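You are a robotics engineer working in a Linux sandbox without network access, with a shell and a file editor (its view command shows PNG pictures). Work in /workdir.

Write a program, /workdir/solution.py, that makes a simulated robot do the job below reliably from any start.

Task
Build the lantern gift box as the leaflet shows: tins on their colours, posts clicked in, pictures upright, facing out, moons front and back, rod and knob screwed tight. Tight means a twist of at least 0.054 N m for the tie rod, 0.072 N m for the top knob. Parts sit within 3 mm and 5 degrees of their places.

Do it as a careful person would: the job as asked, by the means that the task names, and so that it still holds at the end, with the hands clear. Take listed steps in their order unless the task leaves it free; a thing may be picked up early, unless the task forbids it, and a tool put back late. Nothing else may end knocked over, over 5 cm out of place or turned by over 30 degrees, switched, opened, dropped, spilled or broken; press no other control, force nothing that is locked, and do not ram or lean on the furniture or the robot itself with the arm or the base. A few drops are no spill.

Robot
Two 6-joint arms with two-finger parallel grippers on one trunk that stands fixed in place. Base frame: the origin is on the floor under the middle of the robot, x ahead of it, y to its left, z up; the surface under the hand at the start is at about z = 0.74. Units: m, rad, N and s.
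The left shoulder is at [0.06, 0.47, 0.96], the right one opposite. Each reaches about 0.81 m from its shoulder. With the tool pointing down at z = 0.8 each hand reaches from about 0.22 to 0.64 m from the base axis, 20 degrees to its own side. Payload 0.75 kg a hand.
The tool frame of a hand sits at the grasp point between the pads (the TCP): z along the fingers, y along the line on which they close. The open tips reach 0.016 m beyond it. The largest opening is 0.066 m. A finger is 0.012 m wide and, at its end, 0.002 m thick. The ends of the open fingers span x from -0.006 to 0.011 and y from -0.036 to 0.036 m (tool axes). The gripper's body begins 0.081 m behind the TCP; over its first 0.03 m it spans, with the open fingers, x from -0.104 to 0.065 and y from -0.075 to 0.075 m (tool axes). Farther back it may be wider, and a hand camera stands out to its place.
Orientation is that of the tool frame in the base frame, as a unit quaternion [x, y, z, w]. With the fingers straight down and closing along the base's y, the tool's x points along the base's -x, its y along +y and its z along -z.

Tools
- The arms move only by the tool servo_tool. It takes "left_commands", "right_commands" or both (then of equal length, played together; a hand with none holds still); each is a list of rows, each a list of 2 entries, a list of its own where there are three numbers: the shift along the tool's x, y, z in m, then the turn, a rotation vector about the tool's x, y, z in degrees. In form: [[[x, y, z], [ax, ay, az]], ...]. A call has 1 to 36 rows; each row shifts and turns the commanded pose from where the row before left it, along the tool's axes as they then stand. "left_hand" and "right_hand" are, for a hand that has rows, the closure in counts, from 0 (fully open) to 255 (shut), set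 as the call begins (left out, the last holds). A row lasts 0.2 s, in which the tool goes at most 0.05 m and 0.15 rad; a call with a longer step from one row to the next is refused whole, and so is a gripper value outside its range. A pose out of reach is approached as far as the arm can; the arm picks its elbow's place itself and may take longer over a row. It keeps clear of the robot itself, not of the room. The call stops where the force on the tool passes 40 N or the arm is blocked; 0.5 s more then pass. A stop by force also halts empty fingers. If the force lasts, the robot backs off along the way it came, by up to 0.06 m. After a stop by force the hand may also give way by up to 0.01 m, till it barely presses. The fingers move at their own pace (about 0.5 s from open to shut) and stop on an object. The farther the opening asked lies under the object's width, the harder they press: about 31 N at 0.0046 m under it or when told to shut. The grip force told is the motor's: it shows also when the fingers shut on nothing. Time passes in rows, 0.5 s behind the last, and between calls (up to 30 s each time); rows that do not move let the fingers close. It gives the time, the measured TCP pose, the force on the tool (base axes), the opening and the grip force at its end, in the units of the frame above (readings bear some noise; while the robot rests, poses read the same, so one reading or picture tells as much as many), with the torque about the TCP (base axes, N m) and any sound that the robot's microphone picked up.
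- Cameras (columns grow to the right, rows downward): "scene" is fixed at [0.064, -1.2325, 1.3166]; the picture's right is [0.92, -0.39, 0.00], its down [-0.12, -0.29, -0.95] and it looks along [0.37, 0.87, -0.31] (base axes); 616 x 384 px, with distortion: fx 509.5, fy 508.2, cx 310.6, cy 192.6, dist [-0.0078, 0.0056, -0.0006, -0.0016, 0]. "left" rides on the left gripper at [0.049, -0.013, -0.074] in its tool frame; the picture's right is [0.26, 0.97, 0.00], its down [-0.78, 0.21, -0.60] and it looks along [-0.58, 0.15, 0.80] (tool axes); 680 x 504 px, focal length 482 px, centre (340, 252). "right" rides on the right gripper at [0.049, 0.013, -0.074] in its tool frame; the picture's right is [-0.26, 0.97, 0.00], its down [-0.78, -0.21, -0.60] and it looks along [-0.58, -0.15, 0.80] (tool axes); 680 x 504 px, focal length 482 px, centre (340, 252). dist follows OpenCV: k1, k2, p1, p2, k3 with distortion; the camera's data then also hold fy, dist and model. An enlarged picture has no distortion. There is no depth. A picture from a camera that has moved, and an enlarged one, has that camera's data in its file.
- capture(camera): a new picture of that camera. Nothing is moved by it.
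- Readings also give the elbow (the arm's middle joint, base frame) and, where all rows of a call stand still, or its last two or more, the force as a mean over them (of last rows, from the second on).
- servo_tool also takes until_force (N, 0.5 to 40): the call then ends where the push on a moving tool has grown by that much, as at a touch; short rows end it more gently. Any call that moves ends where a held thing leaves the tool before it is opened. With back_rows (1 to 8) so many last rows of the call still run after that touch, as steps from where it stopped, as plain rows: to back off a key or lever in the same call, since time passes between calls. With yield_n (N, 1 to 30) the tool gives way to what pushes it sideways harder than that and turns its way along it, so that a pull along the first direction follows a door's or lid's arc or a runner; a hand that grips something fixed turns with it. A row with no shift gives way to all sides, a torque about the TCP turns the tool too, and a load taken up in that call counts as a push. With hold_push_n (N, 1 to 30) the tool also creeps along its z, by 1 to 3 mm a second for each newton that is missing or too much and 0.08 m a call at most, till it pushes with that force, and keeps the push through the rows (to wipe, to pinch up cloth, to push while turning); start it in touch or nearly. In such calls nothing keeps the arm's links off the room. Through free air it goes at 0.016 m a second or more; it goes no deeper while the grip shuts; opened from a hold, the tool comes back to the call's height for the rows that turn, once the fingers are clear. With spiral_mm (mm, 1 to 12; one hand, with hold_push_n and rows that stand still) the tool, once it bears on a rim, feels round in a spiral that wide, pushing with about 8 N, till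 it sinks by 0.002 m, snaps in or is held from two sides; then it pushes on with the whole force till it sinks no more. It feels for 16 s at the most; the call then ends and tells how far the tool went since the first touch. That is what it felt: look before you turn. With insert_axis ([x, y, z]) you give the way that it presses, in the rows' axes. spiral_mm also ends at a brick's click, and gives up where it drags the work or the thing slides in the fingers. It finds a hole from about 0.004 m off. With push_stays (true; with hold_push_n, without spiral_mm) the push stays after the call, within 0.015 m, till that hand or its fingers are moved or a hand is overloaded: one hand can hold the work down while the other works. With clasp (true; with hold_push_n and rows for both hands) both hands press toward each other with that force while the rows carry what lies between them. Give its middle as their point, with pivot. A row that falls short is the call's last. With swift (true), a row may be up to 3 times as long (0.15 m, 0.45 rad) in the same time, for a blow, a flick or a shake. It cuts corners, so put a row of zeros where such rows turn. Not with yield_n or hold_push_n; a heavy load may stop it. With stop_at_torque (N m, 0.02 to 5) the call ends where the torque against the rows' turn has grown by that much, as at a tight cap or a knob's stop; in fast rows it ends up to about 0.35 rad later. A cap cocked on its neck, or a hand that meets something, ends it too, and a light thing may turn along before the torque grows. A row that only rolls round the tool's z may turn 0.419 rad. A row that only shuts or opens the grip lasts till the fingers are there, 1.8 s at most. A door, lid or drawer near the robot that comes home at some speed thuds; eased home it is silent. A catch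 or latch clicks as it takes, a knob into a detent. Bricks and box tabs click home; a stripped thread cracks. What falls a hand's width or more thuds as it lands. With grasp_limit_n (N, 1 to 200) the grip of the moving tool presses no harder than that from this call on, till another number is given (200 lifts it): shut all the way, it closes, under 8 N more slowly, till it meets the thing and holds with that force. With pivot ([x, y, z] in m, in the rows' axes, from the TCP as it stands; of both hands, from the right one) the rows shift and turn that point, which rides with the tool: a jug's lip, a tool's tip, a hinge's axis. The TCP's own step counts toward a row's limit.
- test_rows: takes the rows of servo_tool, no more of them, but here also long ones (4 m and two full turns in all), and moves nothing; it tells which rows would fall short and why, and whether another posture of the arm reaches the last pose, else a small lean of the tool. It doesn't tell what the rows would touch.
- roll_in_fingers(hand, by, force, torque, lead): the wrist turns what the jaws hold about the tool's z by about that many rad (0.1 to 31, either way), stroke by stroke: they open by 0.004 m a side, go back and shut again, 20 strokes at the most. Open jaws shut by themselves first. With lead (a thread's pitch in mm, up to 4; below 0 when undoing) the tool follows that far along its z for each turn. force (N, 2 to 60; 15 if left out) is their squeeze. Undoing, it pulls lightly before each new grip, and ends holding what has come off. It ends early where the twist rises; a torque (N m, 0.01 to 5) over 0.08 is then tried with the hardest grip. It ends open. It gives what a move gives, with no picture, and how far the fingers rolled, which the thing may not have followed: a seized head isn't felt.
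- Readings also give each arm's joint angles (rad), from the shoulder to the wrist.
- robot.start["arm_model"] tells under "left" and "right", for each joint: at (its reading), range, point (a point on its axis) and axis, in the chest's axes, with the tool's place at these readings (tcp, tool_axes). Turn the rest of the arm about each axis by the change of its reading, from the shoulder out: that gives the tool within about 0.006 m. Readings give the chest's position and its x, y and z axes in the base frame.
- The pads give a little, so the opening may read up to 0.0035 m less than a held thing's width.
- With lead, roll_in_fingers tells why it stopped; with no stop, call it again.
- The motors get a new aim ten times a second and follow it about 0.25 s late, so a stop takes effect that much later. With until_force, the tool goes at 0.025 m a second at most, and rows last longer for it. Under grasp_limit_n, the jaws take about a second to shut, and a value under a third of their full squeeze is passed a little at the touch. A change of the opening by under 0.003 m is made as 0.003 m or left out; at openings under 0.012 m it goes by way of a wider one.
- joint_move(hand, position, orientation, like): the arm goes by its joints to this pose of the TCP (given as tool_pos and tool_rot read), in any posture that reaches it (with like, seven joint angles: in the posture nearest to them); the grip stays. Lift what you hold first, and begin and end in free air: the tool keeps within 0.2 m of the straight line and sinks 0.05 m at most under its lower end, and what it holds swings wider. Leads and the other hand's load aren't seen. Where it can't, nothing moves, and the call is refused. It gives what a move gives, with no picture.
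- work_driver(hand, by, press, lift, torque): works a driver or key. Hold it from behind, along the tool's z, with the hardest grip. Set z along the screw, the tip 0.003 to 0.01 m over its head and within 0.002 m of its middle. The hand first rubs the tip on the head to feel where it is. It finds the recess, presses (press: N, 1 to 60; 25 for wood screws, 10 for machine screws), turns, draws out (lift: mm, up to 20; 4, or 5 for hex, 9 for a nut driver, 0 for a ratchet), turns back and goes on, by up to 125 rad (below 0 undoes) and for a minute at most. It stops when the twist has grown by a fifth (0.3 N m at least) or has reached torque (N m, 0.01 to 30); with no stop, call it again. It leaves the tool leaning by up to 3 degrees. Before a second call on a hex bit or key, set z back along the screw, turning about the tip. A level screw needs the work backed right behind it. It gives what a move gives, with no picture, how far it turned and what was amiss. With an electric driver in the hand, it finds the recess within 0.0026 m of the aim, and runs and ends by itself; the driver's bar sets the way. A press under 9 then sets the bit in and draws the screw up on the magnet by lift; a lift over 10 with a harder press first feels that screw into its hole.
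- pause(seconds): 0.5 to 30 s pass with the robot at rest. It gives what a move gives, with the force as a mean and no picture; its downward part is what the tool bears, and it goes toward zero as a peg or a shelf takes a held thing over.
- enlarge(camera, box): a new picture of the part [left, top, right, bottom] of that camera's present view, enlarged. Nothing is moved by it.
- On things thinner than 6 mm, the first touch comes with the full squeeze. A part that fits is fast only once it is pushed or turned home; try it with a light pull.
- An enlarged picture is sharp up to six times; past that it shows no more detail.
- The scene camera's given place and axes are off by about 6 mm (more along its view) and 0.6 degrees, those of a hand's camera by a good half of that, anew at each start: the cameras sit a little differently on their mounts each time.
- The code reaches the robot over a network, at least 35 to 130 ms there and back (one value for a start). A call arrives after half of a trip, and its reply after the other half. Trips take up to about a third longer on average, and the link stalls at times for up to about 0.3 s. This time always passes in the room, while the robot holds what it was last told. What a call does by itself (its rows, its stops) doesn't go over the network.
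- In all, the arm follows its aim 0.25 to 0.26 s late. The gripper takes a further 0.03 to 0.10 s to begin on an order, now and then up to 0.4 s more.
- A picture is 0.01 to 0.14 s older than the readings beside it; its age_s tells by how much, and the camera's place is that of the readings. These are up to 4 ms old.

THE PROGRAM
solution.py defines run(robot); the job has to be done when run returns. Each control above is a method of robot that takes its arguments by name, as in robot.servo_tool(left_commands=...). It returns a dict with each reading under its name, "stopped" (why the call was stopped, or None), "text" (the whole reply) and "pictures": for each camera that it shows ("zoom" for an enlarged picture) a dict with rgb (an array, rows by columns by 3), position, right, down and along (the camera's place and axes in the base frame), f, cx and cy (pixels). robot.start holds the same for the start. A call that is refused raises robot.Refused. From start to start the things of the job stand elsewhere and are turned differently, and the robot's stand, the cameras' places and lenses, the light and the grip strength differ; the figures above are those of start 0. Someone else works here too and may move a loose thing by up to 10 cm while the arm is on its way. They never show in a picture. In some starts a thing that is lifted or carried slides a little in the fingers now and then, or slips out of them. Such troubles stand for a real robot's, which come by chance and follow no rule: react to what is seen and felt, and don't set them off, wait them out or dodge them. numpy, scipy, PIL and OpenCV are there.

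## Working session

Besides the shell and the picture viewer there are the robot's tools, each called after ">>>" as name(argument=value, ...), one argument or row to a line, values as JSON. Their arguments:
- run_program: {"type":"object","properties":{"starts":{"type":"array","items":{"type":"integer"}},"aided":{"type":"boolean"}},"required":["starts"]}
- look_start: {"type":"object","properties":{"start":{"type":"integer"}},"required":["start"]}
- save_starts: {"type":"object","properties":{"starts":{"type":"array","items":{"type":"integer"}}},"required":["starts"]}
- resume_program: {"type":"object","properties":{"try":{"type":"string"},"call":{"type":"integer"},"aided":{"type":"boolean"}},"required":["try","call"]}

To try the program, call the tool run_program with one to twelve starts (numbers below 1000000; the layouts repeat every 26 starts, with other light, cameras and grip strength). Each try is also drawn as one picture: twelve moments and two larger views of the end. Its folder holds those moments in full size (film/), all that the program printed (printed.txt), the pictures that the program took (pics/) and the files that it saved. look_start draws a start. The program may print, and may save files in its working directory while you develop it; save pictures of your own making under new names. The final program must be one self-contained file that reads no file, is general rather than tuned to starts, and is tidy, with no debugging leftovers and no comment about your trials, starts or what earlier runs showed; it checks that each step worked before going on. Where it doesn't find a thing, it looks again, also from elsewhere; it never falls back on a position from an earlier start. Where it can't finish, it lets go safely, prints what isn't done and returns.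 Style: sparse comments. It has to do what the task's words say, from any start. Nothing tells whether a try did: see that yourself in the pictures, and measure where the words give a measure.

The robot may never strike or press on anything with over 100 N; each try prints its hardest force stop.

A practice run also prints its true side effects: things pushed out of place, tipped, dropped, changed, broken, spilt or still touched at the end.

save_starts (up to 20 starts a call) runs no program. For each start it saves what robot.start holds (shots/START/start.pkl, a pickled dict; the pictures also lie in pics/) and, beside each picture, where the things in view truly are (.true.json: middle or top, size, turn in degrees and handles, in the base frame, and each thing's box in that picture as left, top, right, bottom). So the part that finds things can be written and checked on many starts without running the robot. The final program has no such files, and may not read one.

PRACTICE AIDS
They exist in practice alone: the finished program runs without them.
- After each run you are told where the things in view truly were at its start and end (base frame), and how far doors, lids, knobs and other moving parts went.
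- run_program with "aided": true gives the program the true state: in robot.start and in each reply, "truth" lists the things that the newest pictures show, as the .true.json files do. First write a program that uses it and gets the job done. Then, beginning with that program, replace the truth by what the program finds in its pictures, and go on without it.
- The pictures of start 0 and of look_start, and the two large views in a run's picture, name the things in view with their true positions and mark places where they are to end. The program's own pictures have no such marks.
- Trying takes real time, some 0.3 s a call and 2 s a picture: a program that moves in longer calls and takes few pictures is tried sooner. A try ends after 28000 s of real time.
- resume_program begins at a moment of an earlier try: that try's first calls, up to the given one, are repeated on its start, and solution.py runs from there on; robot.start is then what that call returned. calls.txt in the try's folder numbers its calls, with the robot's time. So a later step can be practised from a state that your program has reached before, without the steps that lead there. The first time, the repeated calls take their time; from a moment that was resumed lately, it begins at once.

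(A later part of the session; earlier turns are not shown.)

```bash
cd /workdir && cat src/e_cell.py src/f_find.py
```

```text
# ---------------------------------------------------------------- moving about and looking

class Cell:
    """Both arms and the things around them."""

    def __init__(self, robot):
        self.left, self.right = self.arms = Arm(robot, "left"), Arm(robot, "right")
        self.left.mate, self.right.mate = self.right, self.left
        self.calibration = Calibration(self.arms)
        self.room = Body("room", room_shape())
        self.things = []
        self.dice = np.random.default_rng(0)

    @property
    def scene(self):
        return [self.room] + self.things + self.left.bodies + self.right.bodies

    def gap(self, arm, q, ignore=(), opening=None, limit=0.03, load=True, ghosts=()):
        """How near the arm, at these joint angles, and its load come to anything else."""
        T, points, axes = arm.chain.walk(q)
        hand = arm.hand.shape if opening is None else hand_shape(round(opening / MM))
        clouds = [apply(T, hand.skin), apply(T @ arm.camera.T, arm.camera.shape.skin)]
        if load and arm.load is not None:
            clouds.append(apply(T @ arm.load.T, arm.load.shape.skin))
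        clouds += [apply(pose, link.shape.skin[::3]) for pose, link in zip(arm.link_poses(points, axes), arm.links)]
        others = [b for b in [*self.things, self.room, *arm.mate.bodies, *ghosts] if b is not arm.load and b not in ignore]
        poses = [b.pose for b in others]
        middles = np.array([apply(pose, b.shape.ball[0]) for b, pose in zip(others, poses)])
        radii = np.array([b.shape.ball[1] for b in others])
        for P in clouds:
            lo, hi = P.min(0), P.max(0)
            limit = min(limit, lo[2] - TABLE)
            apart = np.linalg.norm(np.maximum(0, np.maximum(lo - middles, middles - hi)), axis=1) - radii
            for i in np.flatnonzero(apart < limit + 0.02):
                more = 0.015 if others[i] in arm.mate.bodies or others[i] in ghosts else 0.0
                limit = others[i].shape.gap(apply(inv(poses[i]), P), limit + more) - more
        return limit

    def route(self, arm, goal, margin=0.022):
        """A joint path to the goal that keeps clear of everything."""
        start = arm.q
        ends = [(arm.chain.pose(q)[:3, 3], self.gap(arm, q)) for q in (start, goal)]
        if min(self.gap(arm, goal, self.things), 0.01) < min(self.gap(arm, goal, self.things + arm.mate.bodies), 0.01):
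            return None

        def leg(a, b):
            n = int(np.abs((b - a) * [0.6, 0.6, 0.5, 0.3, 0.3, 0.14]).sum() / 0.03) + 1
            return [a + (b - a) * (k + 1) / n for k in range(n)]

        @functools.lru_cache(None)
        def free(a, b):
            path = leg(np.array(a), np.array(b))
            for q in path[1::2] + path[::2]:
                p = arm.chain.pose(q)[:3, 3]
                need = min([margin] + [gap - 0.3 * abs(gap) - 0.001 + 0.15 * norm(p - end) for end, gap in ends])
                if self.gap(arm, q, limit=margin + 1e-6) < need:
                    return False
            return True

        def raised(q, height, aside=(0, 0, 0)):
            T = shifted(arm.chain.pose(q), EZ * height + aside)
            inward = unit((arm.chain.shoulder - T[:3, 3]) * [1, 1, 0])
            upright = frame(T[:3, 3], swing(T[:3, 2], -EZ) @ T[:3, :3])
            for back, righted in itertools.product(np.arange(0, 0.2, 0.01), (0, 0.5, 1) if arm.chain.stretch(T) < 0.9 else (0,)):
                found = arm.chain.solve(shifted(blend(T, upright, righted), inward * back), q[5])
                if found is not None:
                    return found
            return q

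        def ways():
            yield []
            heights = (0, 0.05, 0.1, 0.16, 0.23)
            for a, b in sorted(itertools.product(heights, heights), key=sum)[1:]:
                yield [raised(q, h) for q, h in ((start, a), (goal, b)) if h]
            for n in range(240):
                (a, b, c), asides = self.dice.choice(heights, 3), self.dice.normal(0, 0.09, (3, 3)) * [1, 1, 0]
                middle = raised(start + self.dice.uniform() * (goal - start), c, asides[2])
                yield [raised(start, a, asides[0] * a * n / 30), middle, raised(goal, b, asides[1] * b * n / 30)]

        for vias in ways():
            stops = [start] + vias + [goal]
            if all(free(tuple(a), tuple(b)) for a, b in zip(stops, stops[1:])):
                return list(zip(stops, stops[1:]))
        return None

    def rest(self, arm):
        side = 1 if arm is self.left else -1
        self.travel(arm, arm.solve(frame((0.3, 0.4 * side, 1.08), aim(-0.2 * side)), np.zeros(6)), 0, False)

    def travel(self, arm, goal, still=3, make_way=True):
        if goal is arm.q:
            return
        legs, path = self.route(arm, goal), []
        if legs is None and make_way:
            self.rest(arm.mate)
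            legs = self.route(arm, goal)
        if legs is None:
            raise Trouble(f"no free way for the {arm.side} arm")
        for a, b in legs:
            poses = [arm.chain.pose(a + (b - a) * s) for s in np.linspace(0, 1, 7)]
            n = int(6 * max(np.linalg.norm(untwist(inv(A) @ B).reshape(2, 3) / [[0.04], [0.125]], axis=1).max()
                            for A, B in zip(poses, poses[1:]))) + 1
            path += [a + (b - a) * (k + 1) / n for k in range(n)] + [b]
        if arm.follow(path, still=still):
            raise Trouble(f"the {arm.side} arm met something on its way")

    def viewpoint(self, arm, points, azimuths, distances=(0.27,), tilts=(10, 0, 25, 40), hidden=(), ghosts=(), stay=False):
        """Joint angles from which the arm's camera sees most of the points, for the first azimuths that serve."""
        points = np.reshape(points, (-1, 3))
        hand = Body("hand", arm.hand.shape)
        lens = View({"rgb": np.zeros((504, 680, 3), np.uint8), "f": 482.0, "cx": 340.0, "cy": 252.0}, Body("lens", None, arm.camera.T, hand))
        blockers = [b for b in [hand, self.room, *self.things, *arm.mate.bodies] if b not in hidden and b is not arm.load]
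        options = [(0.0, arm.q)] if stay and norm(arm.camera.place - points.mean(0)) < max(distances) else []
        for (i, azimuth), (j, distance), (k, tilt) in itertools.product(*map(enumerate, (azimuths, distances, tilts))):
            R = aim(azimuth * DEG, tilt * DEG)
            q = arm.chain.solve(frame(points.mean(0) - R @ apply(arm.camera.T, EZ * distance), R), 0.0, 0.97)
            if q is not None:
                options.append((0.05 + 0.15 * i / len(azimuths) + 0.04 * j + 0.01 * k, q))
        best = (-np.inf, None)
        for cost, q in sorted(options, key=lambda o: o[0]):
            if 1 - cost > best[0]:
                hand.T = arm.chain.pose(q)
                score = (lens.clear(points, blockers, margin=0.002) & lens.inside(lens.project(points), 35)).mean() - cost
                if score > best[0] and self.gap(arm, q, ghosts=ghosts) >= 0.022:
                    best = (score, q)
        if best[1] is None:
            raise NoView(f"the {arm.side} hand finds no place to look from")
        note("   viewpoint", round(best[0], 2), best[1] is arm.q, (arm.chain.pose(best[1]) @ arm.camera.T)[:3, 2:].T)  #dbg
        return best[1]

    def candidates(self, views, body, scene, stances, region, step, count=3):
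        """The poses within a region where the pictures' colours suit the body, and what stands in it, best."""
        parts = [part for part in self.things if part.rides_on(body) and part is not body] + [body]
        marks = [(colour, apply(inv(body.pose) @ part.pose, P), weight) for part in parts for colour, P, weight in part.shape.marks]
        (x0, x1), (y0, y1) = region
        places = np.array(list(itertools.product(np.arange(x0, x1, step), np.arange(y0, y1, step), [0.0])))
        others = [other for other in scene if other not in parts]
        score = sum(view.scan(marks, others, stances, places, TABLE + 0.03) for view in views) / len(views)
        for other in others:
            if other in self.things:
                score[:, other.shape.distances(apply(inv(other.pose), places + EZ * (TABLE + 0.02))) < 0.4 * body.shape.ball[1]] = -1
        for _ in range(count):
            k, i = np.unravel_index(score.argmax(), score.shape)
            note("   candidate", body.name, round(score[k, i], 2), places[i] + stances[k][:3, 3], round(yaw_of(stances[k]) / DEG))  #dbg
            if score[k, i] < 0.15:
                return
            yield shifted(stances[k], places[i])
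            score[:, np.linalg.norm(places - places[i], axis=1) < 3 * step] = -1

    def align(self, view, body, targets, scene, reach):
        """Turns a body about the camera so that the targets' edges lie roughly on the picture's."""
        rolls = np.arange(-6, 7, 1.5) * DEG if reach > 45 else (0.0,)
        shift, roll = view.slide(targets, scene, reach, rolls)
        turn = rot(np.array([-shift[1], shift[0], 0]) / view.f) @ rot(EZ * roll)
        camera = view.camera.pose
        body.T = rigid(body.T @ inv(body.pose) @ camera @ frame(R=turn) @ inv(camera) @ body.pose)

    def sight(self, arm, view, body, targets, reach=15, least=0.5, hidden=()):
        """Measures a landmark from the camera and hands that to the calibration."""
        before, scene = body.T.copy(), [other for other in self.scene if other not in hidden]
        self.align(view, body, targets, scene, reach)
        loose = Loose(body, 20, 5, inv(body.pose) @ arm.camera.pose)
        fit = Fit([view], targets, [loose], scene, (12, 8, 5, 3, 2))
        hits, share = fit.support()
        good = hits > 60 and share > least
        note("   sight", arm.side, body.name, hits, round(share, 2), untwist(inv(before) @ body.T) / spread(1, 1))  #dbg
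        snap(view, targets, scene, "sight")  #dbg
        if good:
            self.calibration.add(arm, body, fit.covariance(body))
        body.T = before
        return good

    def measure_mount(self, arm, views):
        """Finds the camera's place on the hand from where the open fingers show."""
        before, arm.camera.T = arm.camera.T, arm.mount
        shift = np.median([view.slide([arm.hand], [], 45)[0] for view in views], 0)
        loose = Loose(arm.camera, (3.5, 3.5, 5), 0.35)
        arm.camera.T = arm.mount @ frame(np.r_[-shift / views[0].f * 0.1, 0])
        fit = Fit(views, [arm.hand], [loose], [], (20, 12, 6, 3, 2))
        note("   mount", arm.side, loose.offset / spread(1, 1), fit.support())  #dbg
        if fit.support()[1] > 0.7:
            self.calibration.mounts[arm] = arm.camera.T.copy(), fit.covariance(arm.camera) + np.diag(spread(0.3, 0.1) ** 2)
        else:
            arm.camera.T = before

    def look(self, arm, points, azimuths, distances, tilts=(10, 0, 25, 40), hidden=(), keep=False):
        self.travel(arm, self.viewpoint(arm, points, azimuths, distances, tilts, hidden), still=4)
        return arm.capture(keep)

    def choose(self, arm, part, options, opening, lift, release=None, good=0.007):
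        """Of the options (cost, tool pose on the part, place for the part), the cheapest that the arm reaches with room to spare."""
        known = {}

        def check(T, height, opening, ignore=()):
            key = T.tobytes()
            if key not in known:
                poses = [arm.chain.solve(shifted(T, EZ * h), 0.0, 0.98) for h in (0, height)]
                known[key] = None
                if all(q is not None for q in poses):
                    strain = 8 * abs(poses[0][3]) + 5 * abs(poses[0][5]) + 500 * max(0, arm.chain.stretch(shifted(T, EZ * height)) - 0.95)
                    known[key] = strain, functools.cache(lambda: min(self.gap(arm, q, [*ignore, *arm.mate.bodies], opening, good, load=False)
                                                                     for q in (poses[0], (3 * poses[0] + poses[1]) / 4)))
            return known[key]

        ranked = []
        for cost, G, place in options:
            pick = check(part.pose @ G, lift[0], opening)
            put = pick and (place is None and (0.0, lambda: good) or check(place @ G, lift[1], release or opening, (part,)))
            if put:
                ranked.append((cost + pick[0] + put[0], pick[1], put[1], G, place))
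        best = (np.inf, None)
        for cost, pick, put, G, place in sorted(ranked, key=lambda o: o[0]):
            if cost >= best[0]:
                break
            if cost + 10000 * (good - pick()) < best[0]:
                room = min(pick(), put())
                if room > 0.001 and cost + 10000 * (good - room) < best[0]:
                    best = (cost + 10000 * (good - room), (G, place))
                    chosen = (round(cost), round(room / MM, 1), len(ranked))  #dbg
        if best[1] is None:
            raise Trouble(f"no way to take the {part.name}")
        note("   choose", part.name, chosen, "pick z", (part.pose @ best[1][0])[:3, 2], "at", best[1][0][:3, 3] / MM)  #dbg
        return best[1]

    @property
    def built(self):
        return [body for body in self.things if body.rides_on(self.base)]

    def watch(self, arm, part):
        """Fits a held part and the box to both hands' pictures, also on the guess that either has slid."""
        views, fits = [arm.mate.capture(), arm.capture()], []
        self.base.T = level(*self.base.place[:2], self.base.place[2], yaw_of(self.base.T))
        bodies = [part, self.base, arm.mate.hand]
        box, before = [body for body in self.built if body.name != "tin"], [body.T for body in bodies]
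        for hunts in ((0, 0), (1, 0), (0, 1), (1, 1)):
            for body, T in zip(bodies, before):
                body.T = T
            loose = [Loose(part, (4, 0.5, 4), (0.5, 4, 0.5), inv(part.T)), Loose(self.base, (3, 3, 1), (0.2, 0.2, 2)), Loose(arm.mate.hand, 1, 0.2)]
            if hunts[0] and not loose[0].hunt(views, [part], self.scene, (12, 0, 12), (0, 8, 0)):
                continue
            if hunts[1] and not loose[1].hunt(views[:1], box, self.scene, (12, 12, 0), (0, 0, 7)):
                continue
            fit = Fit(views, [part] + [body for body in box if body.name != "panel"], loose, self.scene, (8, 5, 3, 2))
            fits.append((fit.support(part)[1] + fit.support(self.base)[1] - 0.03 * sum(hunts), [body.T for body in bodies], fit, hunts))
        _, poses, fit, hunts = max(fits, key=lambda fit: fit[0])
        for body, T in zip(bodies, poses):
            body.T = T
        note("   watch", part.name, [fit.support(b, v) for b in (part, self.base) for v in views], hunts, [round(f[0], 2) for f in fits], untwist(before[0] @ inv(part.T)) / spread(1, 1), untwist(inv(before[1]) @ self.base.T) / spread(1, 1))  #dbg
        for view in views: snap(view, [part] + box, self.scene, "watch")  #dbg
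        arm.mate.update()
        return fit
# ---------------------------------------------------------------- finding the kit

RACK_REGION = ((0.42, 0.66), (0.05, 0.38))
BASE_REGION = ((0.38, 0.70), (-0.22, 0.10))
TRAY_REGION = ((0.26, 0.72), (-0.60, -0.08))
COLOURS = ("orange", "green", "purple", "white")


def middle_of(region, height=0.03):
    return np.r_[np.mean(region, 1), TABLE + height]


class Kit(Cell):
    """Knows the parts, and finds them on the table."""

    def __init__(self, robot):
        super().__init__(robot)

        def stock(name, shape, slots):
            return [Body(name, shape, frame(np.array(slot) * MM), self.rack) for slot in slots]
        self.base, self.rack = Body("base", base_shape()), Body("rack", rack_shape())
        self.tins, self.posts = stock("tin", tin_shape(), TIN_SLOTS), stock("post", post_shape(), POST_SLOTS)
        self.panels, (self.rod,) = stock("panel", panel_shape(), PANEL_SLOTS), stock("rod", rod_shape(), [ROD_SLOT])
        self.roofs = [Body("large roof", roof_shape(*LARGE_ROOF)), Body("small roof", roof_shape(*SMALL_ROOF))]
        self.knob = Body("knob", knob_shape())

    def discover(self, arm, body, targets, stances, region, azimuths, hidden=()):
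        """The first sight of a landmark, which needs no calibrated arm."""
        for azimuth in azimuths:
            view = self.look(arm, middle_of(region, 0.05), (azimuth, azimuth + 15, azimuth - 15), (0.42, 0.37), (0, 10, 20), hidden)
            if not self.calibration.knows(arm):
                self.measure_mount(arm, [view])
            for body.T in self.candidates([view], body, [b for b in self.scene if b not in hidden], stances, region, 0.006):
                if self.sight(arm, view, body, targets, 46, 0.55, hidden):
                    self.calibration.solve()
                    return view
        raise Trouble(f"the {body.name} is nowhere to be seen")

    def calibrate(self, arm, body, targets, focus, looks, least):
        """Sights a landmark from several sides; returns the views in which it was found."""
        views = []
        for azimuths, distance, tilts in looks:
            try:
                view = self.look(arm, apply(body.T, focus), azimuths, (distance, distance + 0.05, distance + 0.12), tilts)
            except NoView:
                continue
            if self.sight(arm, view, body, targets, 60):
                self.calibration.solve()
                views.append(view)
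        if len(views) < least:
            raise Trouble(f"the {body.name} isn't clearly seen")
        return views

    def survey_rack(self):
        arm, rack = self.left, self.rack
        unknown = Body("unknown", Shape().box((380, 0, 740), (750, 520, 970)))
        targets = [rack, self.rod] + self.tins + self.posts + self.panels[:2]
        rack.T = level(*middle_of(RACK_REGION, 0))
        self.things += [unknown] + targets + self.panels[2:]
        self.rest(self.right)
        stances = [level(0, 0, TABLE, yaw * DEG) for yaw in range(-21, 22, 3)]
        views = [self.discover(arm, rack, targets, stances, RACK_REGION, (-25, -50, 0, -70), [unknown])]
        self.things.remove(unknown)
        looks = [((-85, -70), 0.33, (10,)), ((-40,), 0.3, (30, 20)), ((15, 0), 0.36, (25, 10)), ((-25,), 0.33, (0,))]
        views += self.calibrate(arm, rack, targets, (-0.02, 0, 0.08), looks, 3)
        self.measure_mount(arm, views)
        self.calibration.solve()
        tops = [apply(tin.pose, np.array(square(8, TIN_HEIGHT)) * MM) for tin in self.tins]
        self.tins = [self.tins[i] for i in self.sort_colours(arm, tops, (-25, -50, 0))]
        face = np.array([(-1.6, y, z) for y in (-45, -35, 35, 45) for z in (70, 90, 105, 115)]) * MM
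        blue = self.tally(arm, ["blue"], [apply(panel.pose, face) for panel in self.panels], (0, -20, 20))[0]
        self.moons = [self.panels[i] for i in np.argsort(blue)[2:]]
        if np.diff(np.sort(blue))[1] < 0.25:
            raise Trouble("the panels can't be told apart")

    def survey_base(self):
        arm, base = self.right, self.base
        base.T = level(*middle_of(BASE_REGION, FEET))
        self.things.append(base)
        self.rest(self.left)
        views = [self.find_base()]
        looks = [((100, 85), 0.3, (10, 20)), ((-5, 10), 0.3, (20, 10)), ((50,), 0.24, (35, 25)), ((45,), 0.28, (0, 10))]
        views += self.calibrate(arm, base, [base], EZ * DECK * MM, looks, 3)
        self.measure_mount(arm, views)
        self.calibration.solve()
        self.orient_base()
        self.rest(arm)
        self.calibrate(self.left, base, [base], EZ * DECK * MM, [((-70, -55, -45), 0.32, (15, 25, 35)), ((-95, -85, -60), 0.34, (25, 35, 15, 45))], 1)
        self.rest(self.left)

    def find_base(self):
        self.calibration.forget(self.base)
        stances = [level(0, 0, TABLE + FEET, yaw * DEG) for yaw in range(0, 90, 5)]
        return self.discover(self.right, self.base, [self.base], stances, BASE_REGION, (45, 70, 20, 90))

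    def orient_base(self):
        """Finds each colour's well. The front, with the label, is the side of the orange and the green one."""
        wells = np.array(square(WELL, DECK - WELL_DEPTH)) * MM
        floors = [apply(self.base.pose, well + np.array(square(3, WELL_DEPTH + 0.5)) * MM) for well in wells]
        self.wells = wells[self.sort_colours(self.right, floors, (45, 70, 20))]
        self.front = unit((self.wells[0] + self.wells[1]) * [1, 1, 0])
        if norm(self.front) < 0.5:
            raise Trouble("the wells aren't coloured as in the leaflet")

    def tally(self, arm, colours, patches, azimuths):
        """The share of each colour in each patch of points, from as many views as it takes to see them all."""
        shares, counts = np.zeros((len(colours), len(patches))), np.zeros(len(patches))
        for n, azimuth in enumerate((None,) + azimuths):
            view = self.look(arm, np.vstack(patches), (azimuth,), (0.3, 0.35, 0.26)) if n else arm.capture()
            for i, P in enumerate(patches):
                P = P[view.clear(P, self.scene, margin=0.0)]
                if len(P):
                    counts[i] += len(P)
                    shares[:, i] += [view.shows(colour, P).sum() for colour in colours]
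            if counts.min() >= 3:
                note("   tally", colours, (shares / counts).round(2).tolist(), counts)  #dbg
                return shares / counts
        raise Trouble("some colours can't be seen")

    def sort_colours(self, arm, patches, azimuths):
        """Which of four patches has each of the tins' colours."""
        shares = self.tally(arm, COLOURS[:3], patches, azimuths)
        order = max(itertools.permutations(range(4)), key=lambda order: shares[range(3), order[:3]].sum())
        if shares[range(3), order[:3]].min() < 0.3:
            raise Trouble("the colours can't be told apart")
        return list(order)

    def confirm(self, arm, part):
        """Whether the part is where it is thought to be, or within a few millimetres; if so, it is measured anew."""
        view, before = arm.capture(), part.T
        Loose(part, 1, 1).hunt([view], [part], self.scene, (6, 6, 0), 0, 4)
        fit = Fit([view], [part], [Loose(part, (2, 2, 0.7), (0.5, 0.5, 1.5))], self.scene, (10, 6, 3, 2))
        (hits, share), change = fit.support(), untwist(inv(before) @ part.T)
        note("   confirm", part.name, fit.support(), change / spread(1, 1))  #dbg
        snap(view, [part], self.scene, "take")  #dbg
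        found = hits > 25 and share > (0.35 if part.parent is self.rack else 0.5)
        if not found or part.parent is self.rack or part is self.base:
            part.T = before
        return found

    def tray_views(self):
        """Ever more views of the table on the right, to begin with two."""
        views = []
        for azimuth, point in ((20, (0.54, -0.28)), (-10, (0.5, -0.36)), (50, (0.46, -0.22)), (-30, (0.42, -0.46)), (10, (0.56, -0.46)), (60, (0.34, -0.3))):
            views.append(self.look(self.right, (*point, TABLE), (azimuth, azimuth + 15, azimuth - 15), (0.42, 0.36), keep=True))
            if len(views) > 1:
                yield views

    def find_roofs(self, roofs):
        self.things = [body for body in self.things if body not in roofs]
        stances = [level(0, 0, TABLE + TRAY_TOP * MM, yaw * DEG) for yaw in range(0, 90, 5)]
        for views in self.tray_views():
            for roof in [roof for roof in roofs if roof not in self.things]:
                scene, roof.parent = [roof, self.room] + self.things, None
                for roof.T in self.candidates(views, roof, scene, stances, TRAY_REGION, 0.006):
                    Loose(roof, 1, 1).hunt(views, [roof], scene, (15, 15, 0), (0, 0, 9))
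                    fit = Fit(views, [roof], [Loose(roof, (4, 4, 6), (1, 1, 3))], scene, (12, 8, 5, 3, 2))
                    note("   roof", roof.name, fit.support(), roof.place, yaw_of(roof.T) / DEG, rotvec(roof.T)[:2] / DEG)  #dbg
                    for view in views: snap(view, [roof], scene, "roof")  #dbg
                    if fit.support()[0] > 100 and fit.support()[1] > 0.55:
                        self.things.append(roof)
                        break
            if all(roof in self.things for roof in roofs):
                return
        raise Trouble("a roof is nowhere to be seen")

    def find_knob(self):
        knob, stances = self.knob, self.knob_stances(60)
        self.things = [body for body in self.things if body is not knob]
        knob.parent = None
        for views in self.tray_views():
            for T in self.candidates(views, knob, [self.room] + self.things, stances, TRAY_REGION, 0.005, 2):
                if self.study_knob(apply(T, KNOB_MIDDLE)):
                    return
        raise Trouble("the knob is nowhere to be seen")

    @staticmethod
    def knob_stances(step):
        lying = [rot(EZ * yaw * DEG) @ rot(EY * np.pi / 2) for yaw in range(0, 360, step)]
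        return [frame(EZ * (TABLE + 0.02) - R @ KNOB_MIDDLE, R) for R in [np.eye(3)] + lying]

    def study_knob(self, point):
        """Finds out from close by whether the knob stands or lies there, and how."""
        arm, knob = self.right, self.knob
        heading = yaw_of(frame(R=swing(EX, (point - arm.chain.shoulder) * [1, 1, 0]))) / DEG
        views = [self.look(arm, point, heading + side * np.array([35, 20, 50]), (0.2, 0.24), (10, 20, 0), keep=True) for side in (-1, 1)]
        fits, scene = [], [knob, self.room] + self.things
        region = [(x - 0.015, x + 0.015) for x in point[:2]]
        for T in self.candidates(views, knob, scene, self.knob_stances(60), region, 0.002, 1):
            for stance in self.knob_stances(30):
                knob.T = shifted(stance, apply(T, KNOB_MIDDLE) * [1, 1, 0])
                fit = Fit(views, [knob], [Loose(knob, 6, (15, 15, 0.01), frame(KNOB_MIDDLE))], scene, (16, 12, 8, 5, 3, 2))
                fits.append((*fit.support(), knob.T))
        hits, share, knob.T = max(fits, key=lambda fit: fit[0] * fit[1], default=(0, 0, knob.T))
        note("   knob", hits, share, apply(knob.T, KNOB_MIDDLE), knob.T[:3, 2], sorted(f[0] for f in fits)[::-1])  #dbg
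        for view in views: snap(view, [knob], scene, "knob")  #dbg
        if hits > 40 and share > 0.5:
            self.things = [body for body in self.things if body is not knob] + [knob]
            return True
        return False
```

```bash
cd /workdir && cat src/b_vision.py dev/dbg.py
```

```text
# ---------------------------------------------------------------- edge models

# Colour contrasts: weights on R, G, B whose sum is higher inside an edge than outside.
ANY = np.zeros(3)
RED = np.array([0.7, -0.7, 0.0])
GOLD = np.array([0.0, 0.7, -0.7])
WARM = np.array([0.7, 0.0, -0.7])
BRIGHT = np.full(3, 0.58)
DARK = -BRIGHT
# Colours by hue, its tolerance and the least saturation.
HUES = {"red": (0, 11, 0.42), "orange": (22, 10, 0.45), "gold": (44, 13, 0.42), "green": (130, 25, 0.3),
        "purple": (275, 30, 0.22), "blue": (219, 18, 0.42)}


class Shape:
    """Convex solids that hide things, and the edges and colours that show in pictures (sizes in mm)."""

    def __init__(self):
        self.solids, self.hulls, self.rows, self.lathes, self.marks = [], [], [], [], []

    def mark(self, colour, points, weight=1.0):
        """Points that show a colour or, with a negative weight, don't."""
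        self.marks.append((colour, np.array(points, float) * MM, weight))
        return self

    def solid(self, points):
        points = np.asarray(points, float) * MM
        hull = ConvexHull(points)
        self.hulls.append(hull)
        planes = np.unique(hull.equations.round(7), axis=0)
        middle = (points.min(0) + points.max(0)) / 2
        self.solids.append((planes, middle, np.linalg.norm(points - middle, axis=1).max()))
        return self

    def samples(self, P, tangent, inward, n1, n2, contrast):
        """An edge shows where just one of the faces n1 and n2 looks at the camera."""
        columns = [P * MM, unit(tangent), unit(inward), unit(n1), unit(n2), contrast]
        self.rows.append(np.hstack([np.broadcast_to(c, P.shape) for c in columns]))

    def line(self, a, b, inward, n1, n2=ANY, contrast=ANY):
        a, b = np.array(a, float), np.array(b, float)
        length = norm(b - a)
        trim = min(1.0, 0.2 * length) / length
        t = np.linspace(trim, 1 - trim, int(np.clip(length / 0.7, 4, 120)))[:, None]
        self.samples(a + t * (b - a), b - a, inward, n1, n2, contrast)

    def outline(self, corners, normal, contrast, hole=False):
        corners = np.array(corners, float)
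        for a, b in zip(corners, np.roll(corners, -1, 0)):
            inward = np.cross(normal, b - a)
            inward *= np.sign(inward @ (corners.mean(0) - a)) * (-1 if hole else 1)
            self.line(a, b, inward, normal, contrast=contrast)

    def circle(self, centre, r, contrast, hole=False, normal=EZ, rim=False):
        t = np.linspace(0, 2 * np.pi, int(np.clip(8 * r, 24, 120)), endpoint=False)
        out = np.c_[np.cos(t), np.sin(t), 0 * t]
        inward = -out - normal if rim else out if hole else -out
        self.samples(centre + r * out, np.cross(EZ, out), inward, normal, out if rim else ANY, contrast)

    def box(self, lo, hi, contrast=None):
        self.solid(list(itertools.product(*zip(lo, hi))))
        if contrast is not None:
            for k, s, t in itertools.product(range(3), (0, 1), (0, 1)):
                i, j = (k + 1) % 3, (k + 2) % 3
                a, b = np.array(lo, float), np.array(hi, float)
                a[i] = b[i] = (lo, hi)[s][i]
                a[j] = b[j] = (lo, hi)[t][j]
                n1, n2 = np.eye(3)[i] * (2 * s - 1), np.eye(3)[j] * (2 * t - 1)
                self.line(a, b, -n1 - n2, n1, n2, contrast)
        return self

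    def lathe(self, profile, contrast=None):
        """A convex body of revolution about z, given as (radius, height) pairs."""
        t = np.arange(16) * np.pi / 8
        self.solid(np.vstack([np.c_[r * np.cos(t), r * np.sin(t), 0 * t + z] for r, z in profile]))
        if contrast is not None:
            self.lathes += [(np.array(a) * MM, np.array(b) * MM, contrast) for a, b in zip(profile, profile[1:])]
        return self

    def edges(self, eye):
        """Rows of point, tangent, inward direction and contrast for the edges that face the eye."""
        if len(self.rows) != 1:
            self.rows = [np.vstack(self.rows + [np.zeros((0, 18))])]
        E = self.rows[0]
        view = unit(eye - E[:, :3])
        d1, d2 = (E[:, 9:12] * view).sum(1), (E[:, 12:15] * view).sum(1)
        flat = ~E[:, 12:15].any(1)
        keep = np.where(flat, d1 > 0.12, (d1 > 0) != (d2 > 0))
        out = [np.c_[E[keep, :9], E[keep, 15:]]]
        for (r0, z0), (r1, z1), contrast in self.lathes:
            nr, nz = unit([z1 - z0, r0 - r1])
            c = (nr * r0 + nz * (z0 - eye[2])) / (nr * np.hypot(eye[0], eye[1]) + 1e-12)
            if abs(c) < 0.98:
                length = np.hypot(r1 - r0, z1 - z0) / MM
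                trim = min(1.0 / length, 0.2)
                t = np.linspace(trim, 1 - trim, int(np.clip(length / 0.7, 4, 150)))[:, None]
                for side in (-1, 1):
                    phi = np.arctan2(eye[1], eye[0]) + side * np.arccos(c)
                    radial = np.array([np.cos(phi), np.sin(phi), 0])
                    a, b = r0 * radial + z0 * EZ, r1 * radial + z1 * EZ
                    rest = np.r_[unit(b - a), -nr * radial - nz * EZ, contrast]
                    out.append(np.c_[a + t * (b - a), np.tile(rest, (len(t), 1))])
        return np.vstack(out)

    def skin(self):
        """Points all over the surface, some 8 mm apart."""
        points = []
        for hull in self.hulls:
            for a, b, c in hull.points[hull.simplices]:
                n = int(max(norm(a - b), norm(b - c), norm(c - a)) / 0.005) + 2
                u, v = (x.ravel() / (n - 1) for x in np.indices((n, n)))
                points.append((a + u[:, None] * (b - a) + v[:, None] * (c - a))[u + v < 1.001])
        points = np.vstack(points)
        thinned = points[np.unique(points // 0.008, axis=0, return_index=True)[1]]
        return np.vstack([thinned] + [hull.points[hull.vertices] for hull in self.hulls])

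    def ball(self):
        points = np.vstack([hull.points for hull in self.hulls])
        middle = (points.min(0) + points.max(0)) / 2
        return middle, np.linalg.norm(points - middle, axis=1).max()

    def gap(self, P, limit):
        """A lower bound for the distance of the points from the solids, up to a limit."""
        for planes, middle, radius in self.solids:
            near = P[((P - middle) ** 2).sum(1) < (radius + max(limit, 0)) ** 2]
            if len(near):
                limit = min(limit, (near @ planes[:, :3].T + planes[:, 3]).max(1).min())
        return limit

    def distances(self, P):
        return np.min([(P @ planes[:, :3].T + planes[:, 3]).max(1) for planes, _, _ in self.solids], 0)

    def hides(self, eye, P, margin):
        hidden = np.zeros(len(P), bool)
        D = P - eye
        length = np.linalg.norm(D, axis=1)
        D = D / length[:, None]
        for planes, middle, radius in self.solids:
            m = middle - eye
            along = np.clip(D @ m, 0, length)
            near = np.flatnonzero((m @ m - 2 * along * (D @ m) + along ** 2 < (radius + 0.004) ** 2) & ~hidden)
            if len(near):
                slope = D[near] @ planes[:, :3].T
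                slope[np.abs(slope) < 1e-9] = 1e-9
                t = (margin - planes[:, :3] @ eye - planes[:, 3]) / slope
                enter = np.where(slope < 0, t, 0.003).max(1)
                leave = np.where(slope > 0, t, np.inf).min(1)
                hidden[near] = enter < np.minimum(leave, length[near] - max(6 * margin, 0))
        return hidden


class Body:
    """A pose, relative to a parent if it has one, and what is to be seen there."""

    def __init__(self, name, shape=None, T=None, parent=None):
        self.name, self.shape, self.parent = name, shape, parent
        self.T = np.eye(4) if T is None else T

    @property
    def pose(self):
        return self.T if self.parent is None else self.parent.pose @ self.T

    @property
    def place(self):
        return self.pose[:3, 3]

    def attach(self, parent):
        pose = self.pose
        self.parent, self.T = parent, rigid(pose if parent is None else inv(parent.pose) @ pose)

    def rides_on(self, other):
        return self is other or (self.parent is not None and self.parent.rides_on(other))


class View:
    def __init__(self, picture, camera, blockers=()):
        self.camera, self.rgb, self.blockers = camera, picture["rgb"], blockers
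        self.image = cv2.GaussianBlur(self.rgb.astype(np.float32), (0, 0), 0.8)
        self.f, self.centre = picture["f"], np.array([picture["cx"], picture["cy"]]) - 0.5
        self.size = np.array(self.rgb.shape[1::-1])

    def project(self, P):
        C = apply(inv(self.camera.pose), P)
        return C[..., :2] / np.maximum(C[..., 2:], 1e-4) * self.f + self.centre

    def inside(self, uv, margin=4):
        return ((uv > margin) & (uv < self.size - margin)).all(-1)

    def ray(self, uv):
        uv = np.asarray(uv, float)
        return np.concatenate([(uv - self.centre) / self.f, np.ones_like(uv[..., :1])], -1) @ self.camera.pose[:3, :3].T

    def onto(self, uv, z):
        d, eye = self.ray(uv), self.camera.place
        return eye + d * (z - eye[2]) / np.minimum(d[..., 2:], -1e-6)

    def sample(self, uv, image=None):
        uv = uv.astype(np.float32)
        return cv2.remap(self.image if image is None else image, uv[..., 0], uv[..., 1], cv2.INTER_LINEAR, borderMode=cv2.BORDER_REPLICATE)

    def tints(self):
        hue, saturation, value = cv2.cvtColor(self.image / 255, cv2.COLOR_RGB2HSV).transpose(2, 0, 1)
        tints = {name: (np.abs(wrap(hue - h, 360)) < within) & (saturation > least) & (value > 0.12)
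                 for name, (h, within, least) in HUES.items()}
        tints.update(dark=value < 0.26, vivid=tints["orange"] | tints["green"] | tints["purple"])
        return {name: tint.astype(np.float32) for name, tint in tints.items()}

    def shows(self, colour, P):
        return self.sample(self.project(P)[None], self.tints[colour])[0]

    def scan(self, marks, scene, stances, places, height):
        """How well colour marks agree with the picture for each stance moved to each place; what is hidden doesn't count."""
        rows, columns = np.mgrid[4:self.size[1]:8, 4:self.size[0]:8]
        free = self.clear(self.onto(np.c_[columns.ravel(), rows.ravel()], height), scene, margin=0.002)
        free = cv2.resize(free.reshape(rows.shape).astype(np.float32), tuple(self.size))
        free[[0, -1]] = free[:, [0, -1]] = 0
        score = np.zeros((len(stances), len(places)))
        for colour, P, weight in marks:
            vote = weight * free * cv2.GaussianBlur(2 * self.tints[colour] - 1, (0, 0), 2.5)
            for k, T in enumerate(stances):
                score[k] += self.sample(self.project(apply(T, P) + places[:, None]), vote).sum(1)
        return score / sum(abs(weight) * len(P) for _, P, weight in marks)

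    def clear(self, P, scene, owner=None, margin=0.0008):
        """Which of these points lie in the picture with nothing before them."""
        free = self.inside(self.project(P))
        for body in [*self.blockers, *scene]:
            i = np.flatnonzero(free)
            if len(i) and body.shape is not None:
                back = inv(body.pose)
                free[i] = ~body.shape.hides(apply(back, self.camera.place), apply(back, P[i]),
                                            -0.00015 if body is owner else margin)
        return free

    def edges(self, body, scene, spacing=4.0):
        """The body's visible edges: points in its own frame, outward picture normals, contrasts."""
        pose = body.pose
        E = body.shape.edges(apply(inv(pose), self.camera.place))
        P = apply(pose, E[:, :3])
        uv = self.project(P)
        tangent = unit(self.project(P + 1e-4 * E[:, 3:6] @ pose[:3, :3].T) - uv)
        normal = np.c_[-tangent[:, 1], tangent[:, 0]]
        inward = self.project(P + 1e-4 * E[:, 6:9] @ pose[:3, :3].T) - uv
        normal *= np.where((normal * inward).sum(1) > 0, -1, 1)[:, None]
        i = np.flatnonzero(self.inside(uv))
        cells = np.c_[uv[i] // spacing, np.round(normal[i] * 1.2)]
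        i = i[np.unique(cells, axis=0, return_index=True)[1]] if len(i) else i
        i = i[self.clear(P[i], scene, body)]
        return E[i, :3], normal[i], E[i, 9:]

    def search(self, uv, normal, contrast, reach):
        """Offsets along the normals to the best edge within reach, and where there is one."""
        step = 0.5 if reach < 7 else 1.0
        t = np.arange(-np.ceil(reach) - 2, np.ceil(reach) + 2.01, step)
        line = uv[:, None] + t[None, :, None] * normal[:, None]
        side = normal[:, None, ::-1] * [-1, 1]
        profile = sum(self.sample(line + s * side) for s in (-1.6, 0, 1.6)) / 3
        k = int(1 / step)
        change, t = profile[:, :-2 * k] - profile[:, 2 * k:], t[k:-k]
        g = np.where(contrast.any(1)[:, None], (change * contrast[:, None]).sum(2), np.linalg.norm(change, axis=2))
        peak = (g[:, 1:-1] >= g[:, :-2]) & (g[:, 1:-1] > g[:, 2:]) & (g[:, 1:-1] > 4.0)
        score = np.where(peak, np.sqrt(np.abs(g[:, 1:-1])) * np.exp(-0.5 * (t[1:-1] / reach) ** 2), 0)
        best, i = score.argmax(1) + 1, np.arange(len(uv))
        a, b, c = g[i, best - 1], g[i, best], g[i, best + 1]
        return t[best] + 0.5 * step * (a - c) / np.minimum(a - 2 * b + c, -1e-6), peak.any(1)

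    def rate(self, bodies, scene, moves, blur):
        """How well the bodies' edges lie on the picture's after each of these moves in the room."""
        rows = [(apply(b.pose, P), n, c) for b in bodies for P, n, c in [self.edges(b, scene, 4.0)]]
        P, normal, contrast = (np.vstack(x)[::1 + sum(len(r[0]) for r in rows) // 400] for x in zip(*rows))
        if not len(P):
            return np.zeros(len(moves))
        uv = self.project(P @ moves[:, :3, :3].transpose(0, 2, 1) + moves[:, None, :3, 3])
        soft = cv2.GaussianBlur(self.image, (0, 0), blur)
        change = self.sample(uv - 1.3 * blur * normal, soft) - self.sample(uv + 1.3 * blur * normal, soft)
        g = np.where(contrast.any(1), np.maximum((change * contrast).sum(2), 0), 0.5 * np.linalg.norm(change, axis=2))
        return (g / (g + 20)).sum(1)

    def slide(self, bodies, scene, reach, rolls=(0.0,)):
        """The shift (px) and roll about the picture's middle that lay the bodies' edges best on the picture."""
        rows = [(self.project(apply(b.pose, P)), n, c) for b in bodies for P, n, c in [self.edges(b, scene, 6.0)]]
        uv, normal, contrast = (np.vstack(x) for x in zip(*rows))
        if len(uv) < 6:
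            return np.zeros(2), 0.0
        k = max(2, int(np.ceil(reach / 24)))
        small = cv2.GaussianBlur(cv2.resize(self.image, None, fx=1 / k, fy=1 / k, interpolation=cv2.INTER_AREA), (0, 0), 0.9)
        r = int(np.ceil(reach / k))
        pad = r + 40
        gx, gy = (np.pad(cv2.Sobel(small, -1, *d) / 4, ((pad, pad), (pad, pad), (0, 0))) for d in ((1, 0), (0, 1)))
        pick = np.linspace(0, len(uv) - 1, min(len(uv), 350)).astype(int)
        offsets = np.arange(-r, r + 1)
        nearness = np.exp(-0.15 * (offsets[:, None] ** 2 + offsets ** 2) / r ** 2)
        best = (-np.inf, np.zeros(2), 0.0)
        for roll in rolls:
            turn = rot(EZ * roll)[:2, :2]
            at = np.round(((uv[pick] - self.centre) @ turn.T + self.centre + 0.5) / k - 0.5).astype(int) + pad
            total = np.zeros_like(nearness)
            for (x, y), n, c in zip(at, normal[pick] @ turn.T, contrast[pick]):
                window = np.s_[y - r:y + r + 1, x - r:x + r + 1]
                change = -n[0] * gx[window] - n[1] * gy[window]
                if change.shape[:2] == total.shape:
                    g = np.maximum(change @ c, 0) if c.any() else 0.5 * np.linalg.norm(change, axis=2)
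                    total += g / (g + 10)
            total *= nearness
            y, x = np.unravel_index(total.argmax(), total.shape)
            if total[y, x] > best[0]:
                best = (total[y, x], np.array([x - r, y - r], float) * k, roll)
        return best[1:]


class Loose:
    """How far a body may be off (mm and degrees along the axes of a pivot frame that rides on it)."""

    def __init__(self, body, shift, turn, pivot=None):
        self.body = body
        self.sigma = spread(shift, turn)
        self.pivot = np.eye(4) if pivot is None else pivot
        self.start = body.T @ self.pivot

    @property
    def offset(self):
        return untwist(inv(self.start) @ self.body.T @ self.pivot)

    def undo(self):
        self.body.T = rigid(self.start @ inv(self.pivot))

    def hunt(self, views, targets, scene, shift, turn, steps=6):
        """Starts from the pose, of a grid around the present one, that suits the pictures best; tells how many steps away."""
        reach = spread(shift, turn)
        grid = np.array(list(itertools.product(*(np.linspace(-1, 1, 2 * steps + 1) if r else [0.0] for r in reach))))
        moves = np.tile(np.eye(4), (len(grid), 1, 1))
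        moves[:, :3, 3], moves[:, :3, :3] = (grid * reach)[:, :3], Rotation.from_rotvec((grid * reach)[:, 3:]).as_matrix()
        pivot = self.body.pose @ self.pivot
        score = 1e-9
        for view in views:
            blur = np.clip(0.45 * reach[:3].max() / steps * view.f / norm(view.camera.place - pivot[:3, 3]), 1.2, 8)
            score = score + view.rate(targets, scene, pivot @ moves @ inv(pivot), blur)
        best = (score * (1 - 0.08 * np.linalg.norm(grid, axis=1))).argmax()
        self.start = self.body.T @ self.pivot @ moves[best]
        self.undo()
        return np.abs(grid[best]).max() * steps


class Fit:
    """Moves the loose bodies and cameras till the targets' edges lie on those in the views."""

    def __init__(self, views, targets, loose, scene, reaches=(8, 5, 3, 2)):
        self.loose, self.matches = loose, []
        weight = np.concatenate([1 / x.sigma for x in loose])
        self.information = np.diag(weight ** 2)
        for n, reach in enumerate(reaches):
            if n < 2 or n == len(reaches) - 1:
                found = [(v, b) + v.edges(b, scene) for v in views for b in targets]
            self.matches = []
            for view, body, P, normal, contrast in found:
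                if len(P):
                    scale = max(1.0, view.f / 480) ** (0.9 if n < len(reaches) - 1 else 0.5)
                    uv = view.project(apply(body.pose, P))
                    offset, ok = view.search(uv, normal, contrast, reach * scale)
                    goal = uv + offset[:, None] * normal
                    self.matches.append((view, body, P[ok], normal[ok], goal[ok], len(P), scale))
            for share in (0.6, 0.35, 0.22, 0.18):
                self.improve(weight, reach * share)

    def improve(self, weight, slack):
        H = np.diag(weight ** 2)
        g = -weight ** 2 * np.concatenate([x.offset for x in self.loose])
        for view, body, P, normal, goal, _, scale in self.matches:
            P = apply(body.pose, P)
            miss = ((goal - view.project(P)) * normal).sum(1)
            J = self.slope(view, body, P, normal)
            w = 1 / (1 + (miss / (slack * scale)) ** 2) ** 2 / (scale * max(1.0, 2 * slack)) ** 2
            H += J.T @ (J * w[:, None])
            g += J.T @ (w * miss)
        self.information = H
        for x, step in zip(self.loose, np.linalg.solve(H, g).reshape(-1, 6)):
            x.body.T = rigid(x.body.T @ x.pivot @ twist(step) @ inv(x.pivot))

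    def slope(self, view, body, P, normal):
        camera = view.camera.pose
        C = apply(inv(camera), P)
        d = np.c_[normal, -(normal * C[:, :2]).sum(1) / C[:, 2]] * view.f / C[:, 2:]
        return self.along(P, d @ camera[:3, :3].T, body, view.camera)

    def along(self, P, d, body, other):
        columns = []
        for x in self.loose:
            sign = body.rides_on(x.body) - other.rides_on(x.body)
            T = x.body.pose @ x.pivot
            columns.append(sign * np.c_[d @ T[:3, :3], np.cross(P - T[:3, 3], d) @ T[:3, :3]])
        return np.hstack(columns)

    def support(self, body=None, view=None):
        """How many expected edge points were found in place, and their share."""
        hits = total = 0
        for v, b, P, normal, goal, count, scale in self.matches:
            if body in (None, b) and view in (None, v):
                hits += int((np.abs(((goal - v.project(apply(b.pose, P))) * normal).sum(1)) < 0.9 * scale).sum())
                total += count
        return hits, hits / max(total, 1)

    def doubt(self, point, body, other):
        """Standard deviations of where a point of one body lies to another, along the room's axes."""
        J = self.along(np.tile(point, (3, 1)), np.eye(3), body, other)
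        return np.sqrt(np.diag(J @ np.linalg.solve(self.information, J.T)))

    def covariance(self, body):
        i = 6 * [x.body for x in self.loose].index(body)
        return np.linalg.inv(self.information)[i:i + 6, i:i + 6]

    def undo(self):
        for x in self.loose:
            x.undo()
import pickle, time, sys
np.set_printoptions(precision=2, suppress=True, linewidth=200)
LOG=open('log.txt','w'); CALLS=[0]; SPENT=[0,0]; TRACE=[]
def note(*a):
    print(f'[{CALLS[0]}]',*a,file=LOG); LOG.flush()
def trace(arm,tool,args,reply):
    CALLS[0]+=1
    TRACE.append((arm.side,tool,args,{k:v for k,v in reply.items() if k not in('pictures','truth')},arm.command.copy(),arm.reading.copy()))
    extra=[l for l in reply['text'].split('\n') if not l.startswith(('left_','right_','chest','time','left joints','right joints','truth','stops so far','stopped in'))]
    if reply['stopped'] or (extra and tool not in('capture','enlarge')): note('   ',arm.side,tool,'STOP' if reply['stopped'] else '',reply['stopped'] or '',' | '.join(extra)[:400])
SNAPS=[0]
def snap(view,bodies,scene,tag=''):
    im=view.rgb.copy()
    for b in bodies:
        if b.shape is None: continue
        P,n,c=view.edges(b,scene)
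        if not len(P): continue
        uv=view.project(apply(b.pose,P)); sc=max(1,view.f/480)**.5; o,ok=view.search(uv,n,c,2*sc); ok&=np.abs(o)<.9*sc
        for u,k in zip(uv,ok): cv2.circle(im,(int(u[0]*16),int(u[1]*16)),11,(0,255,255) if k else (255,0,255),-1,cv2.LINE_AA,4)
    SNAPS[0]+=1
    cv2.imwrite(f's{CALLS[0]:04d}_{SNAPS[0]}_{tag}.jpg',im[...,::-1],[1,92])
def truths(robot,name): return [t for t in robot.start['truth'] if t['name']==name]
def rod_truth(robot):
    if 'truth' not in robot.start: return ''
    r=robot.capture(camera='scene'); CALLS[0]+=1
    t={t['name']:t for t in r['truth']}
    b=t['lantern base']
    return [b['yaw']]+[(t[n]['centre'],round(wrap(t[n]['yaw']-b['yaw'],360))) for n in t if 'rod' in n or 'knob' in n]

def guarded(f):
    def run(robot):
        import traceback
        try: f(robot)
        except Exception: note('CRASH',traceback.format_exc()); print(traceback.format_exc().splitlines()[-1])
        note('END real',round(time.time()-T0),np.round(SPENT),'cpu',round(time.process_time()))
        pickle.dump(TRACE,open('trace.pkl','wb'))
    return run
```

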